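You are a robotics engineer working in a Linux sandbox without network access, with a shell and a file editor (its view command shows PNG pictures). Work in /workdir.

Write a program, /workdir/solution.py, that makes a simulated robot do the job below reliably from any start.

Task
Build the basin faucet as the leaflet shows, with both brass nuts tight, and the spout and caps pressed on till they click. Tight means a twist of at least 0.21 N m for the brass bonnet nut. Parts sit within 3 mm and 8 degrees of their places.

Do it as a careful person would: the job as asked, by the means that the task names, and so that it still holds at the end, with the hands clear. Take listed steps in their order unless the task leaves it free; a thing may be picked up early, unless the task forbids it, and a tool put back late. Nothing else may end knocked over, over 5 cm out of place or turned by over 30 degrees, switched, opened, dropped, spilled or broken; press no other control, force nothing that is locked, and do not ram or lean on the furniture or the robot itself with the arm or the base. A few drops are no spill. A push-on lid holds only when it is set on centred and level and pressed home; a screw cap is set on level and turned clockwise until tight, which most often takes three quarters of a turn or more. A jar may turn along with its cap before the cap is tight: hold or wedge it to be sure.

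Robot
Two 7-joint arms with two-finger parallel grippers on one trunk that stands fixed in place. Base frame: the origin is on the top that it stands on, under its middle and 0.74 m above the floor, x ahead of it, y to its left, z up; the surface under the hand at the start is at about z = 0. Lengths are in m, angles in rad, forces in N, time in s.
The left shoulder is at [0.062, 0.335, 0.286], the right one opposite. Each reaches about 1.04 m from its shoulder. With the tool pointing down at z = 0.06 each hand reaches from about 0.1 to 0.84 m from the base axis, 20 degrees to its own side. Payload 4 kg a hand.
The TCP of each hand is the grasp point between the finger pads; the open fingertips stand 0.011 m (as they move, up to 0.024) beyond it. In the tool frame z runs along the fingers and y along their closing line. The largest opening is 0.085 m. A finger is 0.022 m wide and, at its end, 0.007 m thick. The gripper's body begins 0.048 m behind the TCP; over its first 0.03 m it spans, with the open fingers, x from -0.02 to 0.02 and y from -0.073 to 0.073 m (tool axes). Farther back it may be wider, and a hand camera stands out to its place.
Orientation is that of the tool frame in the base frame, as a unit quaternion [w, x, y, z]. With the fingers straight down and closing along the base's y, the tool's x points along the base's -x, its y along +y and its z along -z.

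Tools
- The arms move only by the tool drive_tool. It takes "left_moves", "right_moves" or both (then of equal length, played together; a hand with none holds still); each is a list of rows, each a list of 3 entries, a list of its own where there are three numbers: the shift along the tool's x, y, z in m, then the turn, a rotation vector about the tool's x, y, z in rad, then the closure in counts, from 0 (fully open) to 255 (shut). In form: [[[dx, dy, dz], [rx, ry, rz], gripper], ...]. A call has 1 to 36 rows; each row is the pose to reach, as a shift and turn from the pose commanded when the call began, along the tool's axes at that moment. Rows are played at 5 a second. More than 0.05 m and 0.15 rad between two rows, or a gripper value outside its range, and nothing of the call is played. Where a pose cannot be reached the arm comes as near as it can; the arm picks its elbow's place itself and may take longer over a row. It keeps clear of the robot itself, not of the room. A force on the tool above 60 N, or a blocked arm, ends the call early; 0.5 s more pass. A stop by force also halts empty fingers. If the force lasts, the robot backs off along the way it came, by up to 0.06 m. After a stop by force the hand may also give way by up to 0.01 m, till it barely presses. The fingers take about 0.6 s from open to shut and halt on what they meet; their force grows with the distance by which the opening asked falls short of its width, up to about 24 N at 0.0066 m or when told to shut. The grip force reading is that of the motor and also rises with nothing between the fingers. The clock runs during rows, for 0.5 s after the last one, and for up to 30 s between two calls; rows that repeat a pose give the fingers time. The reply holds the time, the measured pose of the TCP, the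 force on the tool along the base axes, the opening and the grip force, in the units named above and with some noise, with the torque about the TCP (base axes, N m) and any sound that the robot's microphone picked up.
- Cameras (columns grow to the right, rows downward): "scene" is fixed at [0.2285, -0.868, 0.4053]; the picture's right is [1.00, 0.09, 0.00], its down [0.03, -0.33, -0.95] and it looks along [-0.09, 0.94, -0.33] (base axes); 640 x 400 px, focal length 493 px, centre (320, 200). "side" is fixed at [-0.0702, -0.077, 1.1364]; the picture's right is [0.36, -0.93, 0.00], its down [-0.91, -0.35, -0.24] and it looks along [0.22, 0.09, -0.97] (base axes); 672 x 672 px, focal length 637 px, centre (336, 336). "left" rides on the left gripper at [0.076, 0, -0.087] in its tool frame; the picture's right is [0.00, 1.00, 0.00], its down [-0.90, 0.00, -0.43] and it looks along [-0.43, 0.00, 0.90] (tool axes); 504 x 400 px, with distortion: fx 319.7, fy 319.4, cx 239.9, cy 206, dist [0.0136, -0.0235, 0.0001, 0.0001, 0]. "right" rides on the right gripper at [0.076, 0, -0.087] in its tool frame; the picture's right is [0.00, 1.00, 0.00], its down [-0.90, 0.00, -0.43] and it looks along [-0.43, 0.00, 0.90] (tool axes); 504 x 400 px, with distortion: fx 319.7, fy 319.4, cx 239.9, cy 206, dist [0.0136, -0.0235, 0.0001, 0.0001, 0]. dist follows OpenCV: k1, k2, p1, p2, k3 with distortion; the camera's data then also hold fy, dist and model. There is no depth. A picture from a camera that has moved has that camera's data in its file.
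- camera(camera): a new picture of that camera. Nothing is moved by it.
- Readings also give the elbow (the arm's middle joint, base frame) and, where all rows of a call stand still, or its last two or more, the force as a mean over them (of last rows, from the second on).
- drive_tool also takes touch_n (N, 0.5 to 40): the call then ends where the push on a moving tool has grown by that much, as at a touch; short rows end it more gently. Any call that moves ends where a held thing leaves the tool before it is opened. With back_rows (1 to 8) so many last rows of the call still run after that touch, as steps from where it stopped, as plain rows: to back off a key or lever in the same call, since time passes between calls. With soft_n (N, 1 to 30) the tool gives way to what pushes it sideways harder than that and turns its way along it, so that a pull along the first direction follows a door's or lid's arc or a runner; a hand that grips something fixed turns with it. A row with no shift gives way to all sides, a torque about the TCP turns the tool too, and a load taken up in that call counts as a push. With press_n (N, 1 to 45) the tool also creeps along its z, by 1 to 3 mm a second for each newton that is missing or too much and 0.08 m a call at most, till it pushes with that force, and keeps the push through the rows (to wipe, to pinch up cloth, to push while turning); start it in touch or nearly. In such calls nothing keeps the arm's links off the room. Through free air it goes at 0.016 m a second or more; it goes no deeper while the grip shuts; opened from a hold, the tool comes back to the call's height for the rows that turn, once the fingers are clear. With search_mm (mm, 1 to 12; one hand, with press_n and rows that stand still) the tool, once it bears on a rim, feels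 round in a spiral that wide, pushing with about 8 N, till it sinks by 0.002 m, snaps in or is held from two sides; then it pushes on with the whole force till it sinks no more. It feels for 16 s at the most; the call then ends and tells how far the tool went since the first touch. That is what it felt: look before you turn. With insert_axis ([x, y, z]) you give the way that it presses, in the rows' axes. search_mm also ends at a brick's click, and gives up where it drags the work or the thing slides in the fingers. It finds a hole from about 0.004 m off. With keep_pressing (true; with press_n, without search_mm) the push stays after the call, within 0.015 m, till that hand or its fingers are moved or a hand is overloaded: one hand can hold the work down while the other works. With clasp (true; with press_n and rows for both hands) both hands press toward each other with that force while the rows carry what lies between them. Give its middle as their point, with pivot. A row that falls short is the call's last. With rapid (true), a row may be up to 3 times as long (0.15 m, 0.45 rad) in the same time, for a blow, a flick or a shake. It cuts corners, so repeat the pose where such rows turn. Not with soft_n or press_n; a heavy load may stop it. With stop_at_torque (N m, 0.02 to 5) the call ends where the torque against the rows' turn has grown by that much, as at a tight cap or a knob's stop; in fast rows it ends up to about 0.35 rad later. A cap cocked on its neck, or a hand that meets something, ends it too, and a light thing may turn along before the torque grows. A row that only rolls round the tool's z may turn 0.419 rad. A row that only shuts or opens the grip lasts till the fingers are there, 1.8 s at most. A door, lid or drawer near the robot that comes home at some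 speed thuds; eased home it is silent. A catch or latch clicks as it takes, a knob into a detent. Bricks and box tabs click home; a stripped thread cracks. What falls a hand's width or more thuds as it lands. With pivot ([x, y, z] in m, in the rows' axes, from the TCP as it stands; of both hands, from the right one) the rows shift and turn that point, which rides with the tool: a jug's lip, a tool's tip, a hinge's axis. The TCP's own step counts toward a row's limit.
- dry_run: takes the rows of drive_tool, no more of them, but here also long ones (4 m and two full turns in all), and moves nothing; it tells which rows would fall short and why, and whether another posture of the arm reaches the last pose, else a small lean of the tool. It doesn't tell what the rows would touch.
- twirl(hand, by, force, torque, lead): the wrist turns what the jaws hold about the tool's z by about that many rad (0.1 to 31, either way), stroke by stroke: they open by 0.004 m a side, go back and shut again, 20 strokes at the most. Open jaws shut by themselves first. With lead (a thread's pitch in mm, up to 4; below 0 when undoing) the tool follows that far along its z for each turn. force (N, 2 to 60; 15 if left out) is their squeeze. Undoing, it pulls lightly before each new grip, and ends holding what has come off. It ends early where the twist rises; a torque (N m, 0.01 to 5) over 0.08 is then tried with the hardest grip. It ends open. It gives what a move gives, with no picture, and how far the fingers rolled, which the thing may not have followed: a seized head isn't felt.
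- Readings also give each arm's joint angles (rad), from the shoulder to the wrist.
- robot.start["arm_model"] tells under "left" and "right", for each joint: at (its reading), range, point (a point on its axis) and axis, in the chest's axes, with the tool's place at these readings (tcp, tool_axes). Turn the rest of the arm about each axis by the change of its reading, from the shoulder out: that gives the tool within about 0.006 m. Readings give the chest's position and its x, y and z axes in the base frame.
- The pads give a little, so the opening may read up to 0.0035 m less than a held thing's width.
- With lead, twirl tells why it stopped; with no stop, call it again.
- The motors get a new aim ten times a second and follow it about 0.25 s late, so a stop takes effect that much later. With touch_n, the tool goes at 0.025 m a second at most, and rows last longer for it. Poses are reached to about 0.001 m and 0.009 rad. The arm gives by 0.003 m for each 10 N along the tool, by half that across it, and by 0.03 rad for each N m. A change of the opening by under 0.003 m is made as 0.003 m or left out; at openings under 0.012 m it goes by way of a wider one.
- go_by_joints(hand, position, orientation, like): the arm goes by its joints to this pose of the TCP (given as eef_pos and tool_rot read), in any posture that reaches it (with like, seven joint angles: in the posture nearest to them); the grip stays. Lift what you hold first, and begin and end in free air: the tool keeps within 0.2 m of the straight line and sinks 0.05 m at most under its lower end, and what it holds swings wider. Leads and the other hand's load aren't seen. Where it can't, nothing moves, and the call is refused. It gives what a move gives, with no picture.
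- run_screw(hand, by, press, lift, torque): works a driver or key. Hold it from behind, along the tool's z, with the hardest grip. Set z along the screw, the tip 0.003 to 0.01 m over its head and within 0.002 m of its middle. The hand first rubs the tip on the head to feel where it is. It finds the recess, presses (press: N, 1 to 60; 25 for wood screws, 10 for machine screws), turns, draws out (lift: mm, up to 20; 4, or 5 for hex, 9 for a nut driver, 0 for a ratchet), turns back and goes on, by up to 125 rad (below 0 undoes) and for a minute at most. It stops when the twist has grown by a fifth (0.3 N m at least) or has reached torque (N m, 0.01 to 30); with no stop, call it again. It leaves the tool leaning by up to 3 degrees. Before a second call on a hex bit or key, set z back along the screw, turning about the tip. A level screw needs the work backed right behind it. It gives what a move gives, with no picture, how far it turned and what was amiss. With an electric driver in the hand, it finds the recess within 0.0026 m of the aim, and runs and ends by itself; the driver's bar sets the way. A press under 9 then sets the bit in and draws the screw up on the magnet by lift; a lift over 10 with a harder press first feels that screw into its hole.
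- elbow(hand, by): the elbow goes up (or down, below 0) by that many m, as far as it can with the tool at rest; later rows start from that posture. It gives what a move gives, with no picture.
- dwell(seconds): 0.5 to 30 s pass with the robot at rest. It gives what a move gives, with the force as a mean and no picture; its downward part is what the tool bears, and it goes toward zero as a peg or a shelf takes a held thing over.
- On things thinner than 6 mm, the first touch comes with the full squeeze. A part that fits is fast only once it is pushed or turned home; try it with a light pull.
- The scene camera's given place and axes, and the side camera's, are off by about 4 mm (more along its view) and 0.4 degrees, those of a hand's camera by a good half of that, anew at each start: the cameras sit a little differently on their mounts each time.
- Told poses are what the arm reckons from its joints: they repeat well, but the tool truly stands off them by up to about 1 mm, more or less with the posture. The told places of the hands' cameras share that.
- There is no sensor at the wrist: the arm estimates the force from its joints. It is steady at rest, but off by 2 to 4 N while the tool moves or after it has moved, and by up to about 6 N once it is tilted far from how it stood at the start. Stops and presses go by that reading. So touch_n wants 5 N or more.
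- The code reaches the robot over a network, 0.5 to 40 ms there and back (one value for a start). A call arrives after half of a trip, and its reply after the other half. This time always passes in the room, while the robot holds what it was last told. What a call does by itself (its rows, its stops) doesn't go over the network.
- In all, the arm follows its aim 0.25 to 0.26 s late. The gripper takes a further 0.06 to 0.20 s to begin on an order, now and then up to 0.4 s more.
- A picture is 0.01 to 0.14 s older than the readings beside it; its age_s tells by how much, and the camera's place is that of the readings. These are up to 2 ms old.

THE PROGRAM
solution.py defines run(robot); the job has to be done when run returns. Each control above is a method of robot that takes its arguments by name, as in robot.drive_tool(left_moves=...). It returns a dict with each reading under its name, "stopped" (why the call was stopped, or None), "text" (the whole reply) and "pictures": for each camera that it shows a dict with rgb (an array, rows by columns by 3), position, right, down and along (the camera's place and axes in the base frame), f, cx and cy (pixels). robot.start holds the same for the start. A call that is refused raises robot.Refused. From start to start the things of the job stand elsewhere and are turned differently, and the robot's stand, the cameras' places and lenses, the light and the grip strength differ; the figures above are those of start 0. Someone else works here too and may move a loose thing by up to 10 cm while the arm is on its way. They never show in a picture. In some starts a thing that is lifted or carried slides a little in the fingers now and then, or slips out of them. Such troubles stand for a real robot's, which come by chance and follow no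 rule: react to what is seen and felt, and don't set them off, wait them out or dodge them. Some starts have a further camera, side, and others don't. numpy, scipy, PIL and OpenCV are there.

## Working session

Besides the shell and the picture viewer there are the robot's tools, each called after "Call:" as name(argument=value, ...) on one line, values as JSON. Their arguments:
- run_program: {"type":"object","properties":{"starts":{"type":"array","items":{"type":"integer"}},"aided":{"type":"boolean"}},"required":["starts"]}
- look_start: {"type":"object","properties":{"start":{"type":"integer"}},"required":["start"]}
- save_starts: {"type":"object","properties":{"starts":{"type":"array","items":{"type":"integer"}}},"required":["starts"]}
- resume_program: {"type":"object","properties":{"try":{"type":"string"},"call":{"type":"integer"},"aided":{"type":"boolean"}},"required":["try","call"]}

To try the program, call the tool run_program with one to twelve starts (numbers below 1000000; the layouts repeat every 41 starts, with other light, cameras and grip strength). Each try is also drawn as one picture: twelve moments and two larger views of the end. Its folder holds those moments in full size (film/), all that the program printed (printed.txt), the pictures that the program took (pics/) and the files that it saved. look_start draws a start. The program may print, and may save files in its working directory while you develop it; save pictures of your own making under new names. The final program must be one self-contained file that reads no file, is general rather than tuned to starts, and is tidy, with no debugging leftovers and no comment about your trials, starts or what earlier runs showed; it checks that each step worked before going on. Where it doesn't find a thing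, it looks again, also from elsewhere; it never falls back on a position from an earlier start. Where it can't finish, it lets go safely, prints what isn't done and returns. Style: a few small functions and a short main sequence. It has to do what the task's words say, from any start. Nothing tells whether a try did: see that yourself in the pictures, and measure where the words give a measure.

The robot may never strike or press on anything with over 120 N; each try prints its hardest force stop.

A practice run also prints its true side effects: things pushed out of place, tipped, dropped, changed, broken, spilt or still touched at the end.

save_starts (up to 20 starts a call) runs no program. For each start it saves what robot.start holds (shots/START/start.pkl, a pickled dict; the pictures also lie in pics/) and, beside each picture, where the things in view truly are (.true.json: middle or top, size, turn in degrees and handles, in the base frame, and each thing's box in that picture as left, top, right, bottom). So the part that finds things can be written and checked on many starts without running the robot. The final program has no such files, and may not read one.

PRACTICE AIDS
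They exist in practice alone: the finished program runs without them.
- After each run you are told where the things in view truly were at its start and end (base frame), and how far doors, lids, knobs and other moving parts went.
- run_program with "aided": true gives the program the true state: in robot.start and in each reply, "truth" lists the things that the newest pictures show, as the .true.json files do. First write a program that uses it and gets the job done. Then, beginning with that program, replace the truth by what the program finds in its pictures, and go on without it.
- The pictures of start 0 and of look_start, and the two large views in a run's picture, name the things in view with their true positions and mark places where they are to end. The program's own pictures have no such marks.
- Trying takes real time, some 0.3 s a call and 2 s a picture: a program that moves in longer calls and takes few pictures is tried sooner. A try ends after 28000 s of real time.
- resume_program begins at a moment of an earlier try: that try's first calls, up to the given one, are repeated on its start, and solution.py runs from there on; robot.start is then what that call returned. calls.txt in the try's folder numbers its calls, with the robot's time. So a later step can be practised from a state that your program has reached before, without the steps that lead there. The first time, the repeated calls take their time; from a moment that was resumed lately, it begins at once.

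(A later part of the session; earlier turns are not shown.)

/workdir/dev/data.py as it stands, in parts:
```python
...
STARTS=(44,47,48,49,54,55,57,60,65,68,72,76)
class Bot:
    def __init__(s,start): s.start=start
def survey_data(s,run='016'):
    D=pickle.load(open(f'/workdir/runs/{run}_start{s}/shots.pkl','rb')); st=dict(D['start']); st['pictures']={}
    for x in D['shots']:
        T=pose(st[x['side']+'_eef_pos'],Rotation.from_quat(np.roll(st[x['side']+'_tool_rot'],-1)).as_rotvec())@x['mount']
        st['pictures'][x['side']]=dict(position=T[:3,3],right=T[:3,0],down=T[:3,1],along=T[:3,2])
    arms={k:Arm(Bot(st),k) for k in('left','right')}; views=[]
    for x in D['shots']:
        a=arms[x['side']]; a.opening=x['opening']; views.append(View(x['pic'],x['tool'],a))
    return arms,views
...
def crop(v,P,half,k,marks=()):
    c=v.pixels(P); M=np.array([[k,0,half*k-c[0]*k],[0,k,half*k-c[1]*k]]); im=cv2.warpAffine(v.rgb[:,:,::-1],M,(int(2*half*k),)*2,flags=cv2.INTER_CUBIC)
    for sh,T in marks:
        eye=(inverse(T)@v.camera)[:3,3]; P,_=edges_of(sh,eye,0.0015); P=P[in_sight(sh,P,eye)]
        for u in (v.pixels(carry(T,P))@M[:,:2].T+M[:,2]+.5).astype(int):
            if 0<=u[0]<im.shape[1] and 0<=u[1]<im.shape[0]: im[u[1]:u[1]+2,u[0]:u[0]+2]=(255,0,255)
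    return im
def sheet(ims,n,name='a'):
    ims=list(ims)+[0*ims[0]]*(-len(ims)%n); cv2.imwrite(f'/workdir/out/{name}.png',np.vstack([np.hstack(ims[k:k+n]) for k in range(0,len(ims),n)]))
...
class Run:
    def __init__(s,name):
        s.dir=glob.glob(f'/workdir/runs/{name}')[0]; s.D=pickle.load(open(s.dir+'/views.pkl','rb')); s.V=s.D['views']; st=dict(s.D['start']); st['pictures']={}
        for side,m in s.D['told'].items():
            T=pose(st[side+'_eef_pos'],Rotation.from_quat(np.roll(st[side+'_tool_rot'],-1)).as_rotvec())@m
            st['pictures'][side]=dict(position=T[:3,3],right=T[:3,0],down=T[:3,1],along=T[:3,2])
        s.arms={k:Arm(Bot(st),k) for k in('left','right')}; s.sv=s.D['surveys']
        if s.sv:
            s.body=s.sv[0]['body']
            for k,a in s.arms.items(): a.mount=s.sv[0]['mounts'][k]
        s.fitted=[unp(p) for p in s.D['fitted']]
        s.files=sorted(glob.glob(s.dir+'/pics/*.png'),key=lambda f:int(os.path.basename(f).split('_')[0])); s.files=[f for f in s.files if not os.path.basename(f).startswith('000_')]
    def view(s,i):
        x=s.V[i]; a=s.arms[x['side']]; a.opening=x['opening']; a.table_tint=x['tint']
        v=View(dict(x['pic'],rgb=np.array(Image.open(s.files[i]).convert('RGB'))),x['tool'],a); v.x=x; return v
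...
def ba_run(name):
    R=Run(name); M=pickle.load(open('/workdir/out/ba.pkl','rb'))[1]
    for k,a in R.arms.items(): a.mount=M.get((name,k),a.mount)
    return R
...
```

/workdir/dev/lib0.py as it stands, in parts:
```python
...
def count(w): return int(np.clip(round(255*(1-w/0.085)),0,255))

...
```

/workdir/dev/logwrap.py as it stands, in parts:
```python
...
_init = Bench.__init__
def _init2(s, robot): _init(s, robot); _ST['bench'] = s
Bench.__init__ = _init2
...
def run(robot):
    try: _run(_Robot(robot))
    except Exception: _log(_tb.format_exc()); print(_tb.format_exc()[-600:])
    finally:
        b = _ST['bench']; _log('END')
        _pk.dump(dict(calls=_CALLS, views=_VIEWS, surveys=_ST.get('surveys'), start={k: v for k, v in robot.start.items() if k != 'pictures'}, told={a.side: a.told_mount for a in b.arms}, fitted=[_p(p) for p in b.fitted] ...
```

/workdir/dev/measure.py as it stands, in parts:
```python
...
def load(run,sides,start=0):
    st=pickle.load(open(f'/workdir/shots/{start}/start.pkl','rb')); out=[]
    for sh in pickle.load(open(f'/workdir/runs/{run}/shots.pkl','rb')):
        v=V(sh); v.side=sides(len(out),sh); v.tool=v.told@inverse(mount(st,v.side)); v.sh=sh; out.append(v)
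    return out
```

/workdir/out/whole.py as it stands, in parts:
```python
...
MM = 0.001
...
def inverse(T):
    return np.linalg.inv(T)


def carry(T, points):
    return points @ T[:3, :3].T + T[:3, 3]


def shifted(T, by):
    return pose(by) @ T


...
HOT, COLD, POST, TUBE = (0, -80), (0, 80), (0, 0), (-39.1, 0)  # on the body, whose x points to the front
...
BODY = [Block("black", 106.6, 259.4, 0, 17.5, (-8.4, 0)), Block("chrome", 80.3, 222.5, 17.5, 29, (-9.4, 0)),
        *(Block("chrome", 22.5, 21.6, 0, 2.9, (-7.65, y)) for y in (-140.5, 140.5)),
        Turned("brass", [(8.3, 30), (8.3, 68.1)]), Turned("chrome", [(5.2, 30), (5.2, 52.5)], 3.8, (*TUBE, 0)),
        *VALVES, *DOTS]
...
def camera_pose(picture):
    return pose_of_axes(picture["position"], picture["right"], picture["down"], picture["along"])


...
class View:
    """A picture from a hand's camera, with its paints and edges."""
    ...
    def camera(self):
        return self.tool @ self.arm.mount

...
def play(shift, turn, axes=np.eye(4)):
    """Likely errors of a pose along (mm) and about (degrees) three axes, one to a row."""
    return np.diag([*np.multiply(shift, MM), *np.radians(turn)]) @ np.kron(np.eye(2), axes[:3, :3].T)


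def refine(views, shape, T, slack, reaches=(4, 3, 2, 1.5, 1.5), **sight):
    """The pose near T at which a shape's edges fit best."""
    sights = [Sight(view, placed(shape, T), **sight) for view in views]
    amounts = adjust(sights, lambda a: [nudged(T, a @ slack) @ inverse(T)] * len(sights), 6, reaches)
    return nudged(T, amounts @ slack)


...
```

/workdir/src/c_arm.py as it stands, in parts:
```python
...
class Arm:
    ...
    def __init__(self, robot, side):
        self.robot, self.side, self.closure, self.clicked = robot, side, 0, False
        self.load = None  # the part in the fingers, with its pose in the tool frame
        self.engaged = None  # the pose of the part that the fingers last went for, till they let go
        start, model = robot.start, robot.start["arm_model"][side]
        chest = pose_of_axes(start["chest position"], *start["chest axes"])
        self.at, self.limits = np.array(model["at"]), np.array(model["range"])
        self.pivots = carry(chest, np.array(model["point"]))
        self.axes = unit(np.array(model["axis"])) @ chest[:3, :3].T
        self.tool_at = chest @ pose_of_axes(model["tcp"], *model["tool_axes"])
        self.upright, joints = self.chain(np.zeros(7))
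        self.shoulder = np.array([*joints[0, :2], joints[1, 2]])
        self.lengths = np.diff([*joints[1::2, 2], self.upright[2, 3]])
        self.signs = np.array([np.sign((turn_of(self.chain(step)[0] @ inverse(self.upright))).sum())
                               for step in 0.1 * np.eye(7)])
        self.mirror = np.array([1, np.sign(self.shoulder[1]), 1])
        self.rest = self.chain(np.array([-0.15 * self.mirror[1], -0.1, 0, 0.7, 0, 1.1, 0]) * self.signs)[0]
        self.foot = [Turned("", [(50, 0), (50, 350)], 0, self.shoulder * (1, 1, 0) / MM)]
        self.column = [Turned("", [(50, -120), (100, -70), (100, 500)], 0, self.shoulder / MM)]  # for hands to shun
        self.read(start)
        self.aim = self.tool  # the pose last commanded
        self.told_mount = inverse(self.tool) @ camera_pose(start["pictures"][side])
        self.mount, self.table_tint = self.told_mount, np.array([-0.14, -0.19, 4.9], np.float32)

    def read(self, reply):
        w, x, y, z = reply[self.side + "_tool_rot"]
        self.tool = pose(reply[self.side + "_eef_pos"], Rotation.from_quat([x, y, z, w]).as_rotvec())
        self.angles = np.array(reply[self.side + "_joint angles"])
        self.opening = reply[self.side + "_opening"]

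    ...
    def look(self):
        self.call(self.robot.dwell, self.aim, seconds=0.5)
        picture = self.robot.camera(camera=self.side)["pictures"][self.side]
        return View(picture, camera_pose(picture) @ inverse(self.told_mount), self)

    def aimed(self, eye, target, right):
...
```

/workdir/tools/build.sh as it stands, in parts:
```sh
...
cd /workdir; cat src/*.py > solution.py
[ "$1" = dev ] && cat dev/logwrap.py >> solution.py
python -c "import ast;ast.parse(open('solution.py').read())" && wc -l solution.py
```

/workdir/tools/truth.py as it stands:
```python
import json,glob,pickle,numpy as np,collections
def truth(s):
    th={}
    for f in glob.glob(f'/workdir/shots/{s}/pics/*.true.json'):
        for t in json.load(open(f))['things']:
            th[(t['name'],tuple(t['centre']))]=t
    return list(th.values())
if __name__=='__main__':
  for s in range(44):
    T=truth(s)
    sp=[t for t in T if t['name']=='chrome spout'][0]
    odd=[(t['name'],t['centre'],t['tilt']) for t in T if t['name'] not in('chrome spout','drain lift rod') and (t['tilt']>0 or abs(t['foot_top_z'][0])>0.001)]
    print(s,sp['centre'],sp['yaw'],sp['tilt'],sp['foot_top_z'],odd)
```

```bash
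cd /workdir/dev && cat ba2.py
```

```text
from data import *
import scipy.sparse as sp, scipy.sparse.linalg as spl
def true_body(R):
    b=R.body; yaw=np.round(bearing(b[:3,0])/(np.pi/2))*np.pi/2
    p=np.round(b[:2,3]*200)/200
    return pose((*p,0),yaw*Z)
def body_of(d):
    return [Block("black", d['bl'], d['bw'], 0, d['bt'], (d['bx'], 0)), Block("chrome", d['pl'], d['pw'], d['bt'], d['pt'], (d['px'], 0)),
        *(Block("chrome", d['tl'], d['tw'], 0, d['tt'], (d['tx'], s*(d['bw']+d['tw'])/2)) for s in(-1,1)),
        Turned("brass", [(d['por'], 30), (d['por'], d['pot'])]),
        Turned("chrome", [(d['tur'], 30), (d['tur'], d['tut'])], d['tui'], (d['tux'],0, 0)),
        *(Turned("brass", [(d['vr'], 30), (d['vr'], d['vt'])], d['vi'], (0,s*d['vy'], 0)) for s in (-1,1)),
        *(Turned(paint, [(d['dr'], d['dz']-.01), (d['dr'], d['dz'])], 0, (d['dx'], s*d['dy'], 0)) for paint, s in (("red", -1), ("blue", 1)))]
def pads_of(d,opening):
    w, tip = opening / MM / 2, fingertip(opening) / MM
    return [mark for side in (-1, 1) for mark in (
        Block("chrome", 0.01, d['fw'], tip - d['f0'], tip - d['f1'], (d['fx'], side * (w + d['fy']))),
        Block("black", 0.01, 0.01, tip - 34, tip - 6, (-d['gx'], side * (w + d['gy']))))]
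D0=dict(bl=106.3,bw=258.9,bt=18,bx=-8.55,pl=80.4,pw=221.4,pt=29.8,px=-9.4,tl=22.6,tw=21.8,tt=2.9,tx=-7.8,por=8.3,pot=68.2,tur=5.2,tut=52.3,tui=3.8,tux=-39.2,vr=12.55,vt=56.3,vi=10.55,vy=80,dr=6.95,dz=30.5,dx=-37,dy=80,
        fw=5.1,f0=37.3,f1=3.4,fx=10.95,fy=4.12,gx=10.95,gy=.09)
SG={k:1.5 for k in D0}; SG.update(vy=.01,pt=.2,dz=.3,fx=.3,gx=.3,tl=3,tw=3)
PK=('fw','f0','f1','fx','fy','gx','gy')
_px=View.pixels
def pixels(v,P):
    p=_px(v,P); li=getattr(v,'li',None)
    if li is None: return p
    u=p-v.lens[:2,2]; r2=np.minimum((u**2).sum(-1,keepdims=True)/320**2,2)
    return p+u*li[0]+u*(0,li[1])+li[2:4]+u*r2*li[4]
View.pixels=pixels
if __name__=='__main__':
    items=[]; mounts={}
    for name in sys.argv[1:]:
        R=Run(name); tb=true_body(R); print(name,tb[:3,3]); last=None; n=0
        for i,x in enumerate(R.V):
            tag=(x['step'],x['stack'][-1])
            if x['step']>9 or (x['stack'][-1]=='survey' and i>21) or (tag==last and i>21) or (i>21 and x['stack'][-1] not in('line_up','check')): continue
            last=tag; v=R.view(i); scr=[s for p in R.fitted[:x['step']] for s in p.solids]
            if x['load']: scr+=placed(unp(x['load']).kind.shape,v.tool@x['load'][2])
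            if x['stack'][-1]=='check': scr+=unp(x['part']).solids
            v.paints=v.paints[:1,:1]; v.edges=None
            items.append([v,(name,x['side']),tb,scr,np.zeros(6),inverse(tb)@R.body,x]); mounts.setdefault((name,x['side']),[v.arm,v.arm.mount.copy(),v.arm.told_mount,np.zeros(6)])
    keys=list(D0); d=dict(D0); MK=list(mounts); nd=len(keys); N0=nd+6*len(MK)+6*len(items); N=N0+5*len(MK); LI=np.zeros((len(MK),5)); LS=np.array([.015,.003,3,3,.01])*float(os.environ.get('L',1)); L0=items[0][0].lens.copy(); print(len(items),'views')
    MS=play((2.5,)*3,(.35,)*3); TS=play((.45,)*3,(.04,)*3)
    def obs(v,make,T,scr,held,ks):
        eye=v.camera[:3,3]; S=Sight.__new__(Sight); S.view=v; S.held=held; sh=placed(make(d),T)
        S.screens=[*sh,*scr,*(placed(fingers(v.opening),v.tool) if held else [])]; step=.0012 if held else .002
        P,W=edges_of(sh,eye,step); seen=S.showing(P); P0=P[seen]
        if len(P0)<5: return None
        px=v.pixels(P0); nr=unit(v.pixels(P0+1e-4*W[seen])-px)@[[0,1],[-1,0]]; J={}
        for k in ks:
            for e in(1e-3,-1e-3):
                Q=next(edges_of(placed(make({**d,k:d[k]+e}),T),eye,step))
                if len(Q)==len(P): J[keys.index(k)]=((v.pixels(Q[seen])-px)*nr).sum(1)/e*SG[k]; break
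        return P0,px,nr,J
    for it,reach in enumerate((5,4,3,3,2,2,1.5,1.5)):
        H=np.eye(N); g=-np.r_[[(d[k]-D0[k])/SG[k] for k in keys],np.concatenate([(lambda c:np.r_[c[:3,3]/.0025,turn_of(c)/np.radians(.35)])(inverse(mounts[m][2])@mounts[m][0].mount) for m in MK]),np.concatenate([i[4] for i in items]),LI.ravel()]; res=[[],[]]
        for j,(v,m,tb,scr,a,off,x) in enumerate(items):
            v.tool=nudged(x['tool'],a@TS); mi=nd+6*MK.index(m); ti=nd+6*len(MK)+6*j; cam=v.camera
            li=LI[MK.index(m)]*LS; v.li=li
            for held,o in enumerate((obs(v,body_of,tb@off if it==0 else tb,scr,False,[k for k in keys if k not in PK]),obs(v,lambda d:pads_of(d,v.opening),v.tool,scr,True,PK))):
                if o is None: continue
                P0,px,nr,J=o; gaps,w=v.edge_gaps(px,nr,reach); w=w/(1+(gaps/(.35*reach))**2)**2*(.3 if held else 1); res[held].append(gaps[w>.1])
                if it==0 and not held: gaps=gaps+((px-v.pixels(carry(tb@inverse(tb@off),P0)))*nr).sum(1)
                for k in range(6):
                    c2=cam@nudged(np.eye(4),MS[k]*.01); J[mi+k]=((v.pixels(carry(cam@inverse(c2),P0))-px)*nr).sum(1)*100
                    if not held: c2=nudged(v.tool,TS[k]*.01)@v.arm.mount; J[ti+k]=((v.pixels(carry(cam@inverse(c2),P0))-px)*nr).sum(1)*100
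                u=px-L0[:2,2]; r2=(u**2).sum(1)/320**2
                for k,dd in enumerate((u,u*(0,1),0*u+(1,0),0*u+(0,1),u*r2[:,None])): J[N0+5*MK.index(m)+k]=(dd*nr).sum(1)*LS[k]
                ix=np.array(list(J)); A=np.array(list(J.values())); H[np.ix_(ix,ix)]+=A*w@A.T; g[ix]+=A*w@gaps
        s=np.linalg.solve(H,g)
        for i,k in enumerate(keys): d[k]+=s[i]*SG[k]
        for i,m in enumerate(MK): mounts[m][0].mount=mounts[m][0].mount@nudged(np.eye(4),s[nd+6*i:nd+6*i+6]@MS)
        for j,i in enumerate(items): i[4]+=s[nd+6*len(MK)+6*j:][:6]
        LI+=s[N0:].reshape(-1,5)
        print(it,[round(np.concatenate(r).std(),3) for r in res],flush=True)
    print({k:round(float(v),2) for k,v in d.items()}); np.set_printoptions(precision=2)
    for m in MK:
        a,m0,told,_=mounts[m]; c=inverse(m0)@a.mount; c2=inverse(told)@a.mount; E=np.array([i[4]@TS for i in items if i[1]==m])
        print(m[0][-3:],m[1][0],'lens',LI[MK.index(m)]*LS*(100,100,1,1,100),'vs told',c2[:3,3]*1e3,np.degrees(turn_of(c2)),'tool',E[:,:3].mean(0)*1e3,E[:,:3].std(0)*1e3)
    pickle.dump((d,{m:mounts[m][0].mount for m in MK},dict(zip(MK,LI*LS))),open('../out/ba.pkl','wb'))
```

```bash
cd /workdir && python - <<'E'
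def sub(f,a,b,n=1):
    s=open(f).read(); assert s.count(a)>=1,(f,a); open(f,'w').write(s.replace(a,b) if n==0 else s.replace(a,b,n))
f='src/c_arm.py'
sub(f,'''        self.told_mount = inverse(self.tool) @ camera_pose(start["pictures"][side])
        self.mount, self.table_tint = self.told_mount, np.array([-0.14, -0.19, 4.9], np.float32)
''','''        self.mount = inverse(self.tool) @ camera_pose(start["pictures"][side])
        self.table_tint = np.array([-0.14, -0.19, 4.9], np.float32)
''')
sub(f,'''        picture = self.robot.camera(camera=self.side)["pictures"][self.side]
        return View(picture, camera_pose(picture) @ inverse(self.told_mount), self)
''','''        return View(self.robot.camera(camera=self.side)["pictures"][self.side], self.tool, self)
''')
f='dev/logwrap.py'
sub(f,"def _init2(s, robot): _init(s, robot); _ST['bench'] = s","def _init2(s, robot): _init(s, robot); _ST['bench'] = s; _ST['told'] = {a.side: a.mount for a in s.arms}")
sub(f,"told={a.side: a.told_mount for a in b.arms}","told=_ST['told']")
f='dev/data.py'
sub(f,"        if s.sv:\n","""        for k,a in s.arms.items(): a.told_mount=a.mount
        if int(name[:3])<=21:
            for x in s.V: x['tool']=fixed_tool(x['pic'],x['side'],s.D['told'][x['side']])
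        if s.sv:
""")
sub(f,"class Bot:","""def fixed_tool(pic,side,told):
    M=told.copy(); M[:3,3]=(.0757,0,-.0871)
    return shifted(camera_pose(pic)@inverse(M),-np.array({'left':(-1,-.05,1.7),'right':(-.45,-.35,.05)}[side])*MM)
class Bot:""")
sub(f,"views.append(View(x['pic'],x['tool'],a))","views.append(View(x['pic'],fixed_tool(x['pic'],x['side'],x['mount']),a))")
E
cd dev; cp ../out/ba.pkl ../out/ba_old.pkl; time L=0.001 python ba2.py 019_start100 019_start102 019_start104 019_start107 019_start108 019_start109 019_start111 2>&1 | sed 's/lens \[[^]]*\]//' | cut -c1-400
```

```text
019_start100 [0.305 0.16  0.   ]
019_start102 [0.305 0.26  0.   ]
019_start104 [0.305 0.16  0.   ]
019_start107 [ 0.305 -0.09   0.   ]
019_start108 [0.305 0.16  0.   ]
019_start109 [0.51  0.045 0.   ]
019_start111 [ 0.205 -0.09   0.   ]
290 views
0 [np.float64(1.103), np.float64(0.611)]
1 [np.float64(0.791), np.float64(0.38)]
2 [np.float64(0.593), np.float64(0.316)]
3 [np.float64(0.561), np.float64(0.312)]
4 [np.float64(0.412), np.float64(0.249)]
5 [np.float64(0.402), np.float64(0.244)]
6 [np.float64(0.325), np.float64(0.202)]
7 [np.float64(0.321), np.float64(0.2)]
{'bl': 106.49, 'bw': 259.18, 'bt': 17.56, 'bx': -8.52, 'pl': 80.39, 'pw': 222.09, 'pt': 29.15, 'px': -9.45, 'tl': 22.55, 'tw': 21.73, 'tt': 2.88, 'tx': -7.78, 'por': 8.3, 'pot': 67.86, 'tur': 4.39, 'tut': 52.41, 'tui': 4.38, 'tux': -39.03, 'vr': 12.72, 'vt': 56.47, 'vi': 10.52, 'vy': 79.99, 'dr': 6.93, 'dz': 30.59, 'dx': -37.03, 'dy': 79.92, 'fw': 5.06, 'f0': 37.91, 'f1': 4.09, 'fx': 10.91, 'fy': 
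100 l  vs told [1.69 4.04 7.08] [ 0.02  0.25 -0.07] tool [0.3  0.29 0.19] [0.21 0.21 0.22]
100 r  vs told [ 0.11 -0.5   3.95] [-0.06 -0.17 -0.24] tool [0.01 0.17 0.09] [0.1  0.17 0.11]
102 l  vs told [-0.8  -0.18 -0.35] [-0.15 -0.23 -0.05] tool [-0.69  0.61  0.32] [0.59 0.36 0.21]
102 r  vs told [ 1.05 -0.26 -2.27] [ 0.02 -0.02 -0.07] tool [-0.35 -0.18 -0.17] [0.3  0.21 0.15]
104 l  vs told [-0.2   1.21  3.45] [-0.13 -0.05 -0.19] tool [-0.24 -0.35 -0.05] [0.16 0.24 0.16]
104 r  vs told [ 1.15  1.45 -4.43] [-0.15  0.09  0.03] tool [ 0.42 -0.24 -0.02] [0.32 0.18 0.14]
107 l  vs told [0.01 2.02 2.06] [-0.16  0.14 -0.06] tool [ 0.18  0.19 -0.07] [0.13 0.15 0.09]
107 r  vs told [ 1.92  1.14 -8.69] [-0.11  0.17  0.07] tool [0.06 0.32 0.04] [0.21 0.29 0.17]
108 l  vs told [-1.21 -2.37  2.11] [-0.22 -0.05  0.06] tool [-0.82 -0.46 -0.11] [0.58 0.28 0.2 ]
108 r  vs told [ 0.74  0.04 -3.51] [ 0.14  0.18 -0.02] tool [ 0.4  -0.78 -0.13] [0.3  0.49 0.14]
109 l  vs told [-2.15  0.92  2.25] [0.04 0.15 0.13] tool [-0.72 -0.59 -0.07] [0.39 0.4  0.21]
109 r  vs told [-2.35  3.33 -2.55] [-0.25 -0.01 -0.01] tool [-0.6  -0.08 -0.01] [0.36 0.23 0.17]
111 l  vs told [-3.26 -2.23  2.03] [-0.04  0.21 -0.16] tool [-0.89 -0.11  0.2 ] [0.62 0.28 0.22]
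111 r  vs told [-0.63 -0.33 -1.01] [ 0.08 -0.07 -0.2 ] tool [ 0.11 -0.29 -0.02] [0.11 0.23 0.13]
real	7m21.870s
user	10m3.458s
sys	0m3.581s
```

```bash
cd /workdir/dev && python -c "
import pickle; d=pickle.load(open('../out/ba.pkl','rb'))[0]; print({k:round(float(d[k]),2) for k in ('fw','f0','f1','fx','fy','gx','gy')})"; cat > s13.py <<'E'
from data import *
ims=[]
for name in ('019_start104','019_start109'):
    R=ba_run(name); 
    ii=[i for i,x in enumerate(R.V) if x['step'] in(0,1,8) and x['stack'][-1]=='check']
    for i in ii[:1]+ii[-1:]:
        v=R.view(i); b=refine([v],BODY,R.body,play((1.5,1.5,.5),(.1,.1,.3)))
        spot=(*TUBE,45) if v.x['step']==8 else (*HOT,50); P=carry(b,np.array(spot)*MM)
        ims+=[crop(v,P,36,6,[(BODY,b)]),crop(v,P,36,6)]
sheet(ims,4)
E
python s13.py
```

```text
{'fw': 5.06, 'f0': 37.91, 'f1': 4.09, 'fx': 10.91, 'fy': 4.02, 'gx': 11.01, 'gy': 0.02}
```

View /workdir/out/a.png

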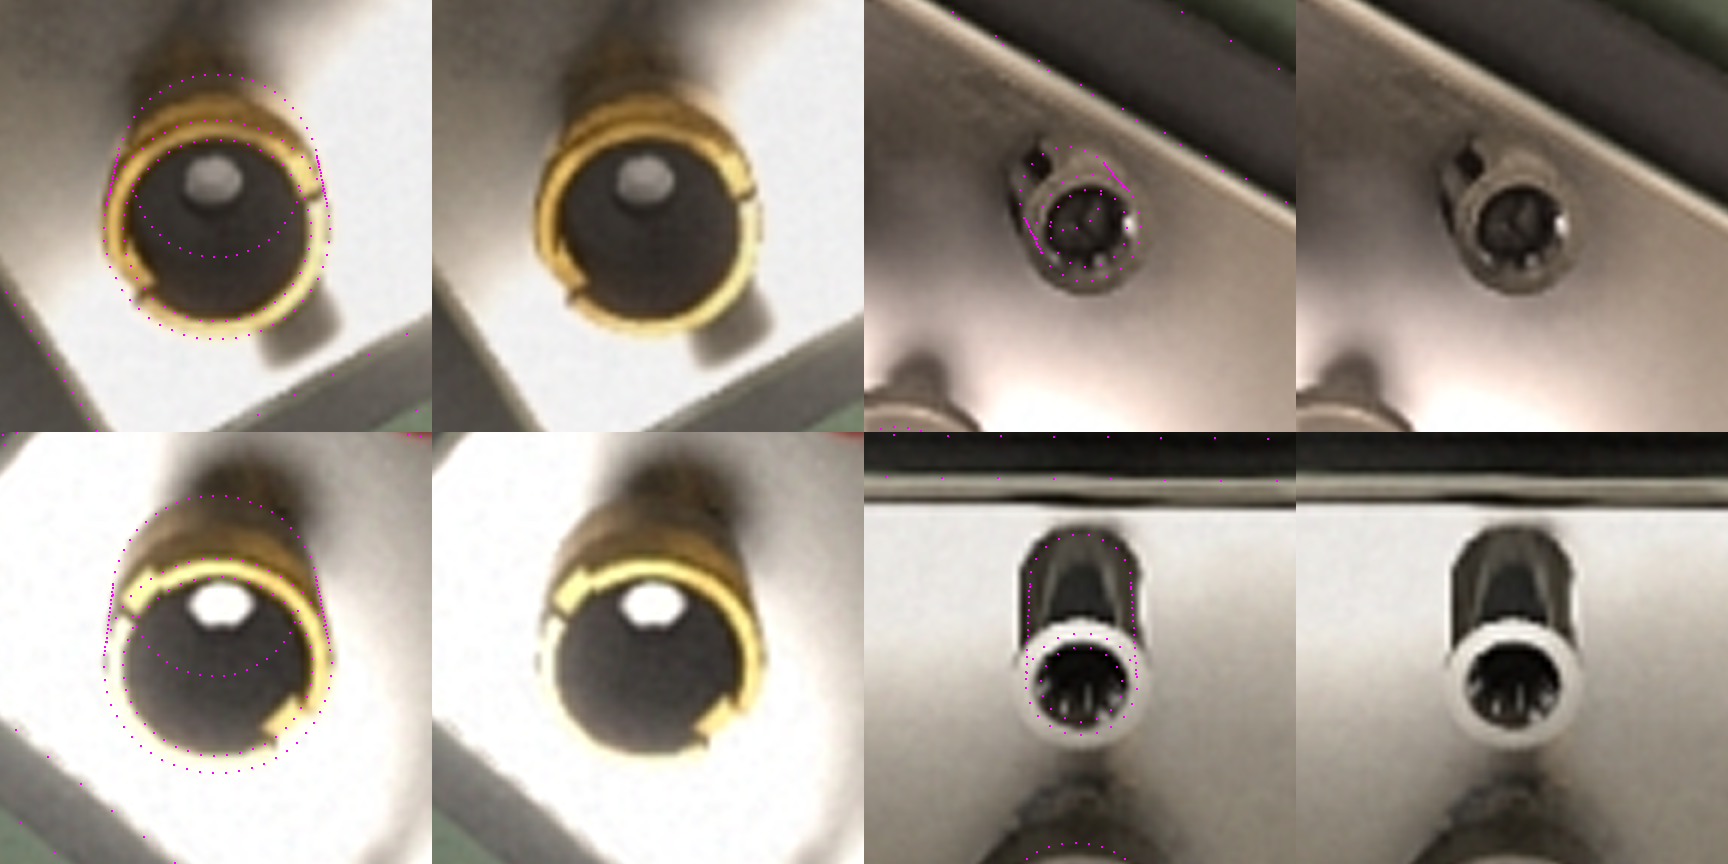

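```bash
cd /workdir && wc -l src/*.py && cat src/a_geometry.py src/b_things.py
```

```text
  187 src/a_geometry.py
  113 src/b_things.py
  139 src/c_arm.py
  206 src/d_vision.py
  171 src/e_finding.py
  196 src/f_planning.py
   93 src/g_bench.py
  240 src/h_job.py
 1345 total
"""Builds the basin faucet as its leaflet shows.

The hand cameras find the faucet body and its parts by matching solid models to edges and
colours. Each part is looked at before the grasp, in the fingers, and in its place.
"""
import contextlib
import copy
import functools
import itertools
from dataclasses import dataclass, replace

import cv2
import numpy as np
from scipy.optimize import linear_sum_assignment
from scipy.spatial.transform import Rotation

MM = 0.001
X, Y, Z = np.eye(3)


class Trouble(Exception):
    """A step did not work."""


# ---------------------------------------------------------------- poses (4 x 4 matrices)

def pose(place=(0, 0, 0), turn=(0, 0, 0)):
    T = np.eye(4)
    T[:3, :3] = cv2.Rodrigues(np.asarray(turn, float))[0]
    T[:3, 3] = place
    return T


def poses(places, turns):
    T = np.tile(np.eye(4), (len(places), 1, 1))
    T[:, :3, :3], T[:, :3, 3] = Rotation.from_rotvec(turns).as_matrix(), places
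    return T


def pose_of_axes(place, *axes):
    T = pose(place)
    T[:3, :3] = Rotation.from_matrix(np.column_stack(axes)).as_matrix()
    return T


def inverse(T):
    return np.linalg.inv(T)


def carry(T, points):
    return points @ T[:3, :3].T + T[:3, 3]


def shifted(T, by):
    return pose(by) @ T


def nudged(T, change):
    """T shifted by change[:3] and turned about its own origin by change[3:], in outer axes."""
    return pose(T[:3, 3] + change[:3], change[3:]) @ shifted(T, -T[:3, 3])


def turn_of(T):
    return Rotation.from_matrix(T[:3, :3]).as_rotvec()


def unit(v):
    return v / np.maximum(np.linalg.norm(v, axis=-1, keepdims=True), 1e-12)


def bearing(v):
    return np.arctan2(v[1], v[0])


def angle_between(a, b):
    return np.arccos(np.clip(unit(a) @ unit(b), -1, 1))


def wrapped(angle, period=2 * np.pi):
    return (angle + period / 2) % period - period / 2


def apart(a, b):
    """Level distance between two poses."""
    return np.linalg.norm(a[:2, 3] - b[:2, 3])


def alike(a, b, distance, angle):
    return np.linalg.norm((a - b)[:3, 3]) < distance and np.linalg.norm(turn_of(inverse(a) @ b)) < angle


# ---------------------------------------------------------------- solid models (given in mm)

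def line_points(a, b, step):
    n = int(np.clip(np.linalg.norm(b - a) / step, 1, 40))
    return a + (b - a) * ((np.arange(n) + 0.5) / n)[:, None], np.tile(unit(b - a), (n, 1))


def ring_points(radius, height, step):
    a = np.linspace(0, 2 * np.pi, int(np.clip(2 * np.pi * radius / step, 8, 64)), endpoint=False)
    return (np.column_stack([radius * np.cos(a), radius * np.sin(a), np.full_like(a, height)]),
            np.column_stack([-np.sin(a), np.cos(a), 0 * a]))


class Turned:
    """A solid of revolution with (radius, height) corners, from its foot up."""

    def __init__(self, paint, corners, bore=0.0, place=(0, 0, 0), turn=(0, 0, 0)):
        self.paint, self.bore = paint, bore * MM
        self.corners = np.array(corners) * MM
        self.frame = pose(np.array(place) * MM, turn)

    def holds(self, p, slack):
        r, (radii, heights) = np.hypot(p[..., 0], p[..., 1]), self.corners.T
        return ((p[..., 2] > heights[0] - slack) & (p[..., 2] < heights[-1] + slack)
                & (r < np.interp(p[..., 2], heights, radii) + slack) & (r > self.bore - slack * (self.bore > 0)))

    def edges(self, eye, step):
        lines = [ring_points(r, z, step) for r, z in self.corners]
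        if self.bore:
            lines += [ring_points(self.bore, z, step) for z in self.corners[[0, -1], 1]]
        for (r0, z0), (r1, z1) in zip(self.corners, self.corners[1:]):
            grazing = (r0 + (eye[2] - z0) * (r1 - r0) / (z1 - z0)) / (np.hypot(*eye[:2]) + 1e-9)
            if abs(grazing) < 1 and z1 - z0 > step:
                for a in bearing(eye) + np.array([-1, 1]) * np.arccos(grazing):
                    out = np.array([np.cos(a), np.sin(a), 0])
                    lines.append(line_points(r0 * out + z0 * Z, r1 * out + z1 * Z, step))
        return lines

    def skin(self, step):
        path = np.vstack([[self.bore, self.corners[0, 1]], self.corners, [self.bore, self.corners[-1, 1]]])
        for a, b in zip(path, path[1:]):
            for (r, z), (dr, dz) in zip(*line_points(a, b, step)):
                points, ways = ring_points(r, z, step)
                yield points, np.cross(ways, Z) * dz - Z * dr


class Block:
    """A box of the given length and width, between two heights."""

    def __init__(self, paint, length, width, foot, top, place=(0, 0)):
        self.paint = paint
        self.half = np.array([length, width, top - foot]) * MM / 2
        self.frame = pose(np.array([*place, (foot + top) / 2]) * MM)
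        self.vertices = np.array(list(itertools.product((-1, 1), repeat=3))) * self.half

    def holds(self, p, slack):
        return (np.abs(p) < self.half + slack).all(axis=-1)

    def edges(self, eye, step):
        return [line_points(a, b, step) for a, b in itertools.combinations(self.vertices, 2) if (a != b).sum() == 1]

    def skin(self, step):
        grids = [line_points(np.array([-h]), np.array([h]), step)[0][:, 0] for h in self.half]
        for k, sign in itertools.product(range(3), (-1, 1)):
            face = np.meshgrid(*grids[:k], sign * self.half[k], *grids[k + 1:])
            yield np.stack(face, axis=-1).reshape(-1, 3), np.tile(sign * np.eye(3)[k], (face[0].size, 1))


def placed(shape, T):
    solids = [copy.copy(s) for s in shape]
    for s in solids:
        s.frame = T @ s.frame
    return solids


def inside(shape, points, slack=0.0):
    return np.any([s.holds(carry(inverse(s.frame), points), slack) for s in shape], axis=0)


def in_sight(shape, points, eye):
    along = np.geomspace(0.7 * MM, 0.12, 26)[:, None, None]
    return ~inside(shape, points + along * unit(eye - points), -0.15 * MM).any(axis=0)


def edges_of(shape, eye, step):
    """Points on the edges of a shape as seen from eye, and the edges' directions there."""
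    lines = [(carry(s.frame, points), ways @ s.frame[:3, :3].T)
             for s in shape for points, ways in s.edges(carry(inverse(s.frame), eye), step)]
    return map(np.vstack, zip(*lines))


def skin_of(shape, step):
    """Points all over a shape, with their normals and paints."""
    patches = [(carry(s.frame, points), normals @ s.frame[:3, :3].T, [s.paint] * len(points))
               for s in shape for points, normals in s.skin(step)]
    return map(np.concatenate, zip(*patches))


# ---------------------------------------------------------------- the things (in mm)

HOT, COLD, POST, TUBE = (0, -80), (0, 80), (0, 0), (-39.1, 0)  # on the body, whose x points to the front
DOTS = [Turned(paint, [(6.95, 30.7), (6.95, 30.8)], 0, (-36.9, y, 0)) for paint, (_, y) in (("red", HOT), ("blue", COLD))]
VALVES = [Turned("brass", [(12.7, 30), (12.7, 56.6)], 10.55, (*spot, 0)) for spot in (HOT, COLD)]
BODY = [Block("black", 106.6, 259.4, 0, 17.5, (-8.4, 0)), Block("chrome", 80.3, 222.5, 17.5, 29, (-9.4, 0)),
        *(Block("chrome", 22.5, 21.6, 0, 2.9, (-7.65, y)) for y in (-140.5, 140.5)),
        Turned("brass", [(8.3, 30), (8.3, 68.1)]), Turned("chrome", [(5.2, 30), (5.2, 52.5)], 3.8, (*TUBE, 0)),
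        *VALVES, *DOTS]
SIDEWAYS = [(0, np.pi / 2, 0), (0, -np.pi / 2, 0), (np.pi / 2, 0, 0), (-np.pi / 2, 0, 0)]
ROUND, SQUARE, DIAGONAL = range(0, 360, 15), range(0, 360, 90), range(45, 360, 90)


@dataclass(eq=False)
class Kind:
    """A kind of part: how it looks, how it is held, and how it goes onto the body."""
    name: str
    shape: list
    width: float = 0  # between the pads
    tips: float = 0  # height of the fingertips over its foot
    entry: float = 0  # height of its foot where it begins to go in,
    release: float = 0  # where it is let go,
    home: float = 0  # and where it ends
    slant: float = 24  # most degrees between its axis and the fingers as it goes in
    spins: range = ROUND  # degrees about its axis at which the pads hold it
    depth: float = 0  # of the fingertips past its axis, where it has to lie in the middle of the pads


def cartridge(paint):
    shape = [Turned(paint, [(9.6, 0), (9.6, 18)]), Turned("brass", [(12.3, 18), (12.3, 21.5)]),
             Turned(paint, [(7.8, 21.5), (7.8, 32)]), Block("brass", 7.9, 7.9, 32, 54),
             Turned("brass", [(2.9, 54), (2.9, 62)])]
    return Kind(paint + " cartridge", shape, 7.9, 36, 56, 38, 38, slant=8, spins=SQUARE)


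def cap(paint):
    shape = [Turned("chrome", [(10.45, 0), (10.45, 9.8)]), Turned(paint, [(10.45, 9.8), (8.6, 13)])]
    return Kind(paint + " cap", shape, 20.9, 3, 100, 92, 92)


SEAT = Kind("seat", [Turned("black", [(9.5, 0), (9.5, 8)], 3.7)], 19, 4.5, 56.6, 53, 30, slant=0)
CARTRIDGES, CAPS = [cartridge("red"), cartridge("blue")], [cap("red"), cap("blue")]
NUT = Kind("nut", [Turned("brass", [(16.45, 0), (16.45, 16.4), (15, 18)], 8.4)], 32.9, 5, 100, 50, 46)
COVER = Kind("cover", [Turned("chrome", [(22.8, 0), (22.8, 9.1), (20.9, 12.3), (20.9, 33.3), (13.85, 42)], 8.75)],
             41.8, 14, 100, 30, 30)
BUSHING = Kind("bushing", [Turned("white", [(13, 0), (13, 10)], 9)], 26, 3, 69, 30, 30)
COLLAR = Kind("collar", [Turned("chrome", [(22, 0), (22, 9), (16.1, 14)], 9.1)], 44, 3, 69, 30, 30)
SPOUT = Kind("spout", [Turned("chrome", [(15, 0), (14.9, 80), (12.4, 84)]),
                       Turned("chrome", [(9, 13), (9, 101)], 0, (0, 0, 64.8), (0, 1.471, 0)),
                       Turned("chrome", [(11.35, 49.9), (11.35, 60.8), (9, 60.9), (9, 73)], 0, (104.2, 0, 0))],
             30, 54, 69, 48, 44, slant=16, spins=range(1), depth=4)
HANDLE = Kind("handle", [Turned("chrome", [(9.9, 0), (9.9, 20)], 5),
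                         *(Turned(paint, corners, 0, (0, 0, 12), turn) for turn in SIDEWAYS for paint, corners in (
                             ("chrome", [(3.1, 9.9), (3.1, 20)]),
                             ("white", [(3.6, 20), (5.2, 22), (5.2, 27.5), (3.6, 29.5)])))],
              30.5, 3, 100, 72, 72, slant=16, spins=DIAGONAL, depth=4)
ROD = Kind("rod", [Turned("chrome", [(2.45, 0), (2.45, 96.4)]),
                   Turned("chrome", [(4, 96.4), (7.05, 99.6), (7.05, 110.7), (4.85, 113)])],
           14.1, 97, 52.7, 30, 30, slant=48)
RACK = Kind("rack", [Block("brass", 180, 45, 0, 10, (60, 0)), Turned("brass", [(7, 10), (7, 30)]),  # holds the rod
                     *(Turned("black", [(10.5, 10), (10.5, 10.3)], 0, (x, 0, 0)) for x in (60, 120))], spins=SQUARE)
STAND = Kind("stand", [Block("brass", 140, 51, 0, 8.7), Block("brass", 16, 16, 8.7, 71, (-21, 0)),
                       Turned("brass", [(7.2, 8.7), (7.2, 30.6)], 0, (48, 0, 0))], spins=SQUARE)
FOR_SETTING_DOWN = {HANDLE: replace(HANDLE, slant=56, width=59, spins=SQUARE, depth=0),  # other holds than for fitting
                    **{kind: replace(kind, slant=56, tips=1.5) for kind in (SEAT, NUT, BUSHING, COLLAR, *CAPS)},
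                    **{kind: replace(kind, slant=56) for kind in (COVER, *CARTRIDGES)}}
FOR_PASSING = {kind: replace(kind, width=width, tips=tips, spins=ROUND, depth=depth) for kind, width, tips, depth in [
    (SPOUT, 30, 25, 10), (ROD, 4.9, 35, 3), *((kind, 19.2, -5, 6) for kind in CARTRIDGES)]}
STEPS = [*((kind, valve) for kinds in ([SEAT] * 2, CARTRIDGES, [NUT] * 2, [COVER] * 2)
           for kind, valve in zip(kinds, (HOT, COLD))),
         (BUSHING, POST), (COLLAR, POST), (SPOUT, POST), (HANDLE, HOT), (HANDLE, COLD),
         *zip(CAPS, (HOT, COLD)), (ROD, TUBE)]


@dataclass(eq=False)
class Part:
    kind: Kind
    pose: np.ndarray
    mark: float = 0  # how well it fits the pictures

    @property
    def solids(self):
        return placed(self.kind.shape, self.pose)


POLE = [Turned("", [(50, 0), (50, 150)]), Turned("", [(25, 150), (25, 1200)], 0, (-20, -10, 0))]
FULL_OPENING = 0.0852
HAND = [Block("", 42, 90, -80, -48), Turned("", [(46, -290), (46, -80)]), Block("", 40, 40, -107, -67, (76, 0)),
        Block("", 50, 100, -165, -115, (55, 0)), Block("", 25, 40, -105, -70, (-58, 0))]


def fingertip(opening):
    """How far the fingertips stand beyond the TCP."""
    return np.interp(opening / MM, [11.2, 25.2, 45.2, 65.2, 85.2], [24.45, 24.05, 21.95, 17.8, 11]) * MM


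def fingers(opening):
    w, tip = opening / MM / 2, fingertip(opening) / MM
    return [Block("", length, outer - inner, foot, top, (0, side * (inner + outer) / 2))
            for side in (-1, 1) for length, inner, outer, foot, top in (
                (22, w, w + 7, tip - 37.5, tip), (15, w + 7, w + 10, tip - 45, tip - 8),
                (15, w + 10, w + 14, tip - 45, tip - 24), (27, w + 2, w + 28, tip - 70, tip - 43),
                (27, w + 10, 58 + w / 2.8, -66, tip - 58))]


def pad_marks(opening):
    """The light face and the far edge of each pad, which a hand's camera always sees."""
    w, tip = opening / MM / 2, fingertip(opening) / MM
    return [mark for side in (-1, 1) for mark in (
        Block("chrome", 0.01, 5.07, tip - 37.8, tip - 3.95, (11.8, side * (w + 4.05))),
        Block("black", 0.01, 0.01, tip - 34, tip - 6, (-10.1, side * w)))]
```

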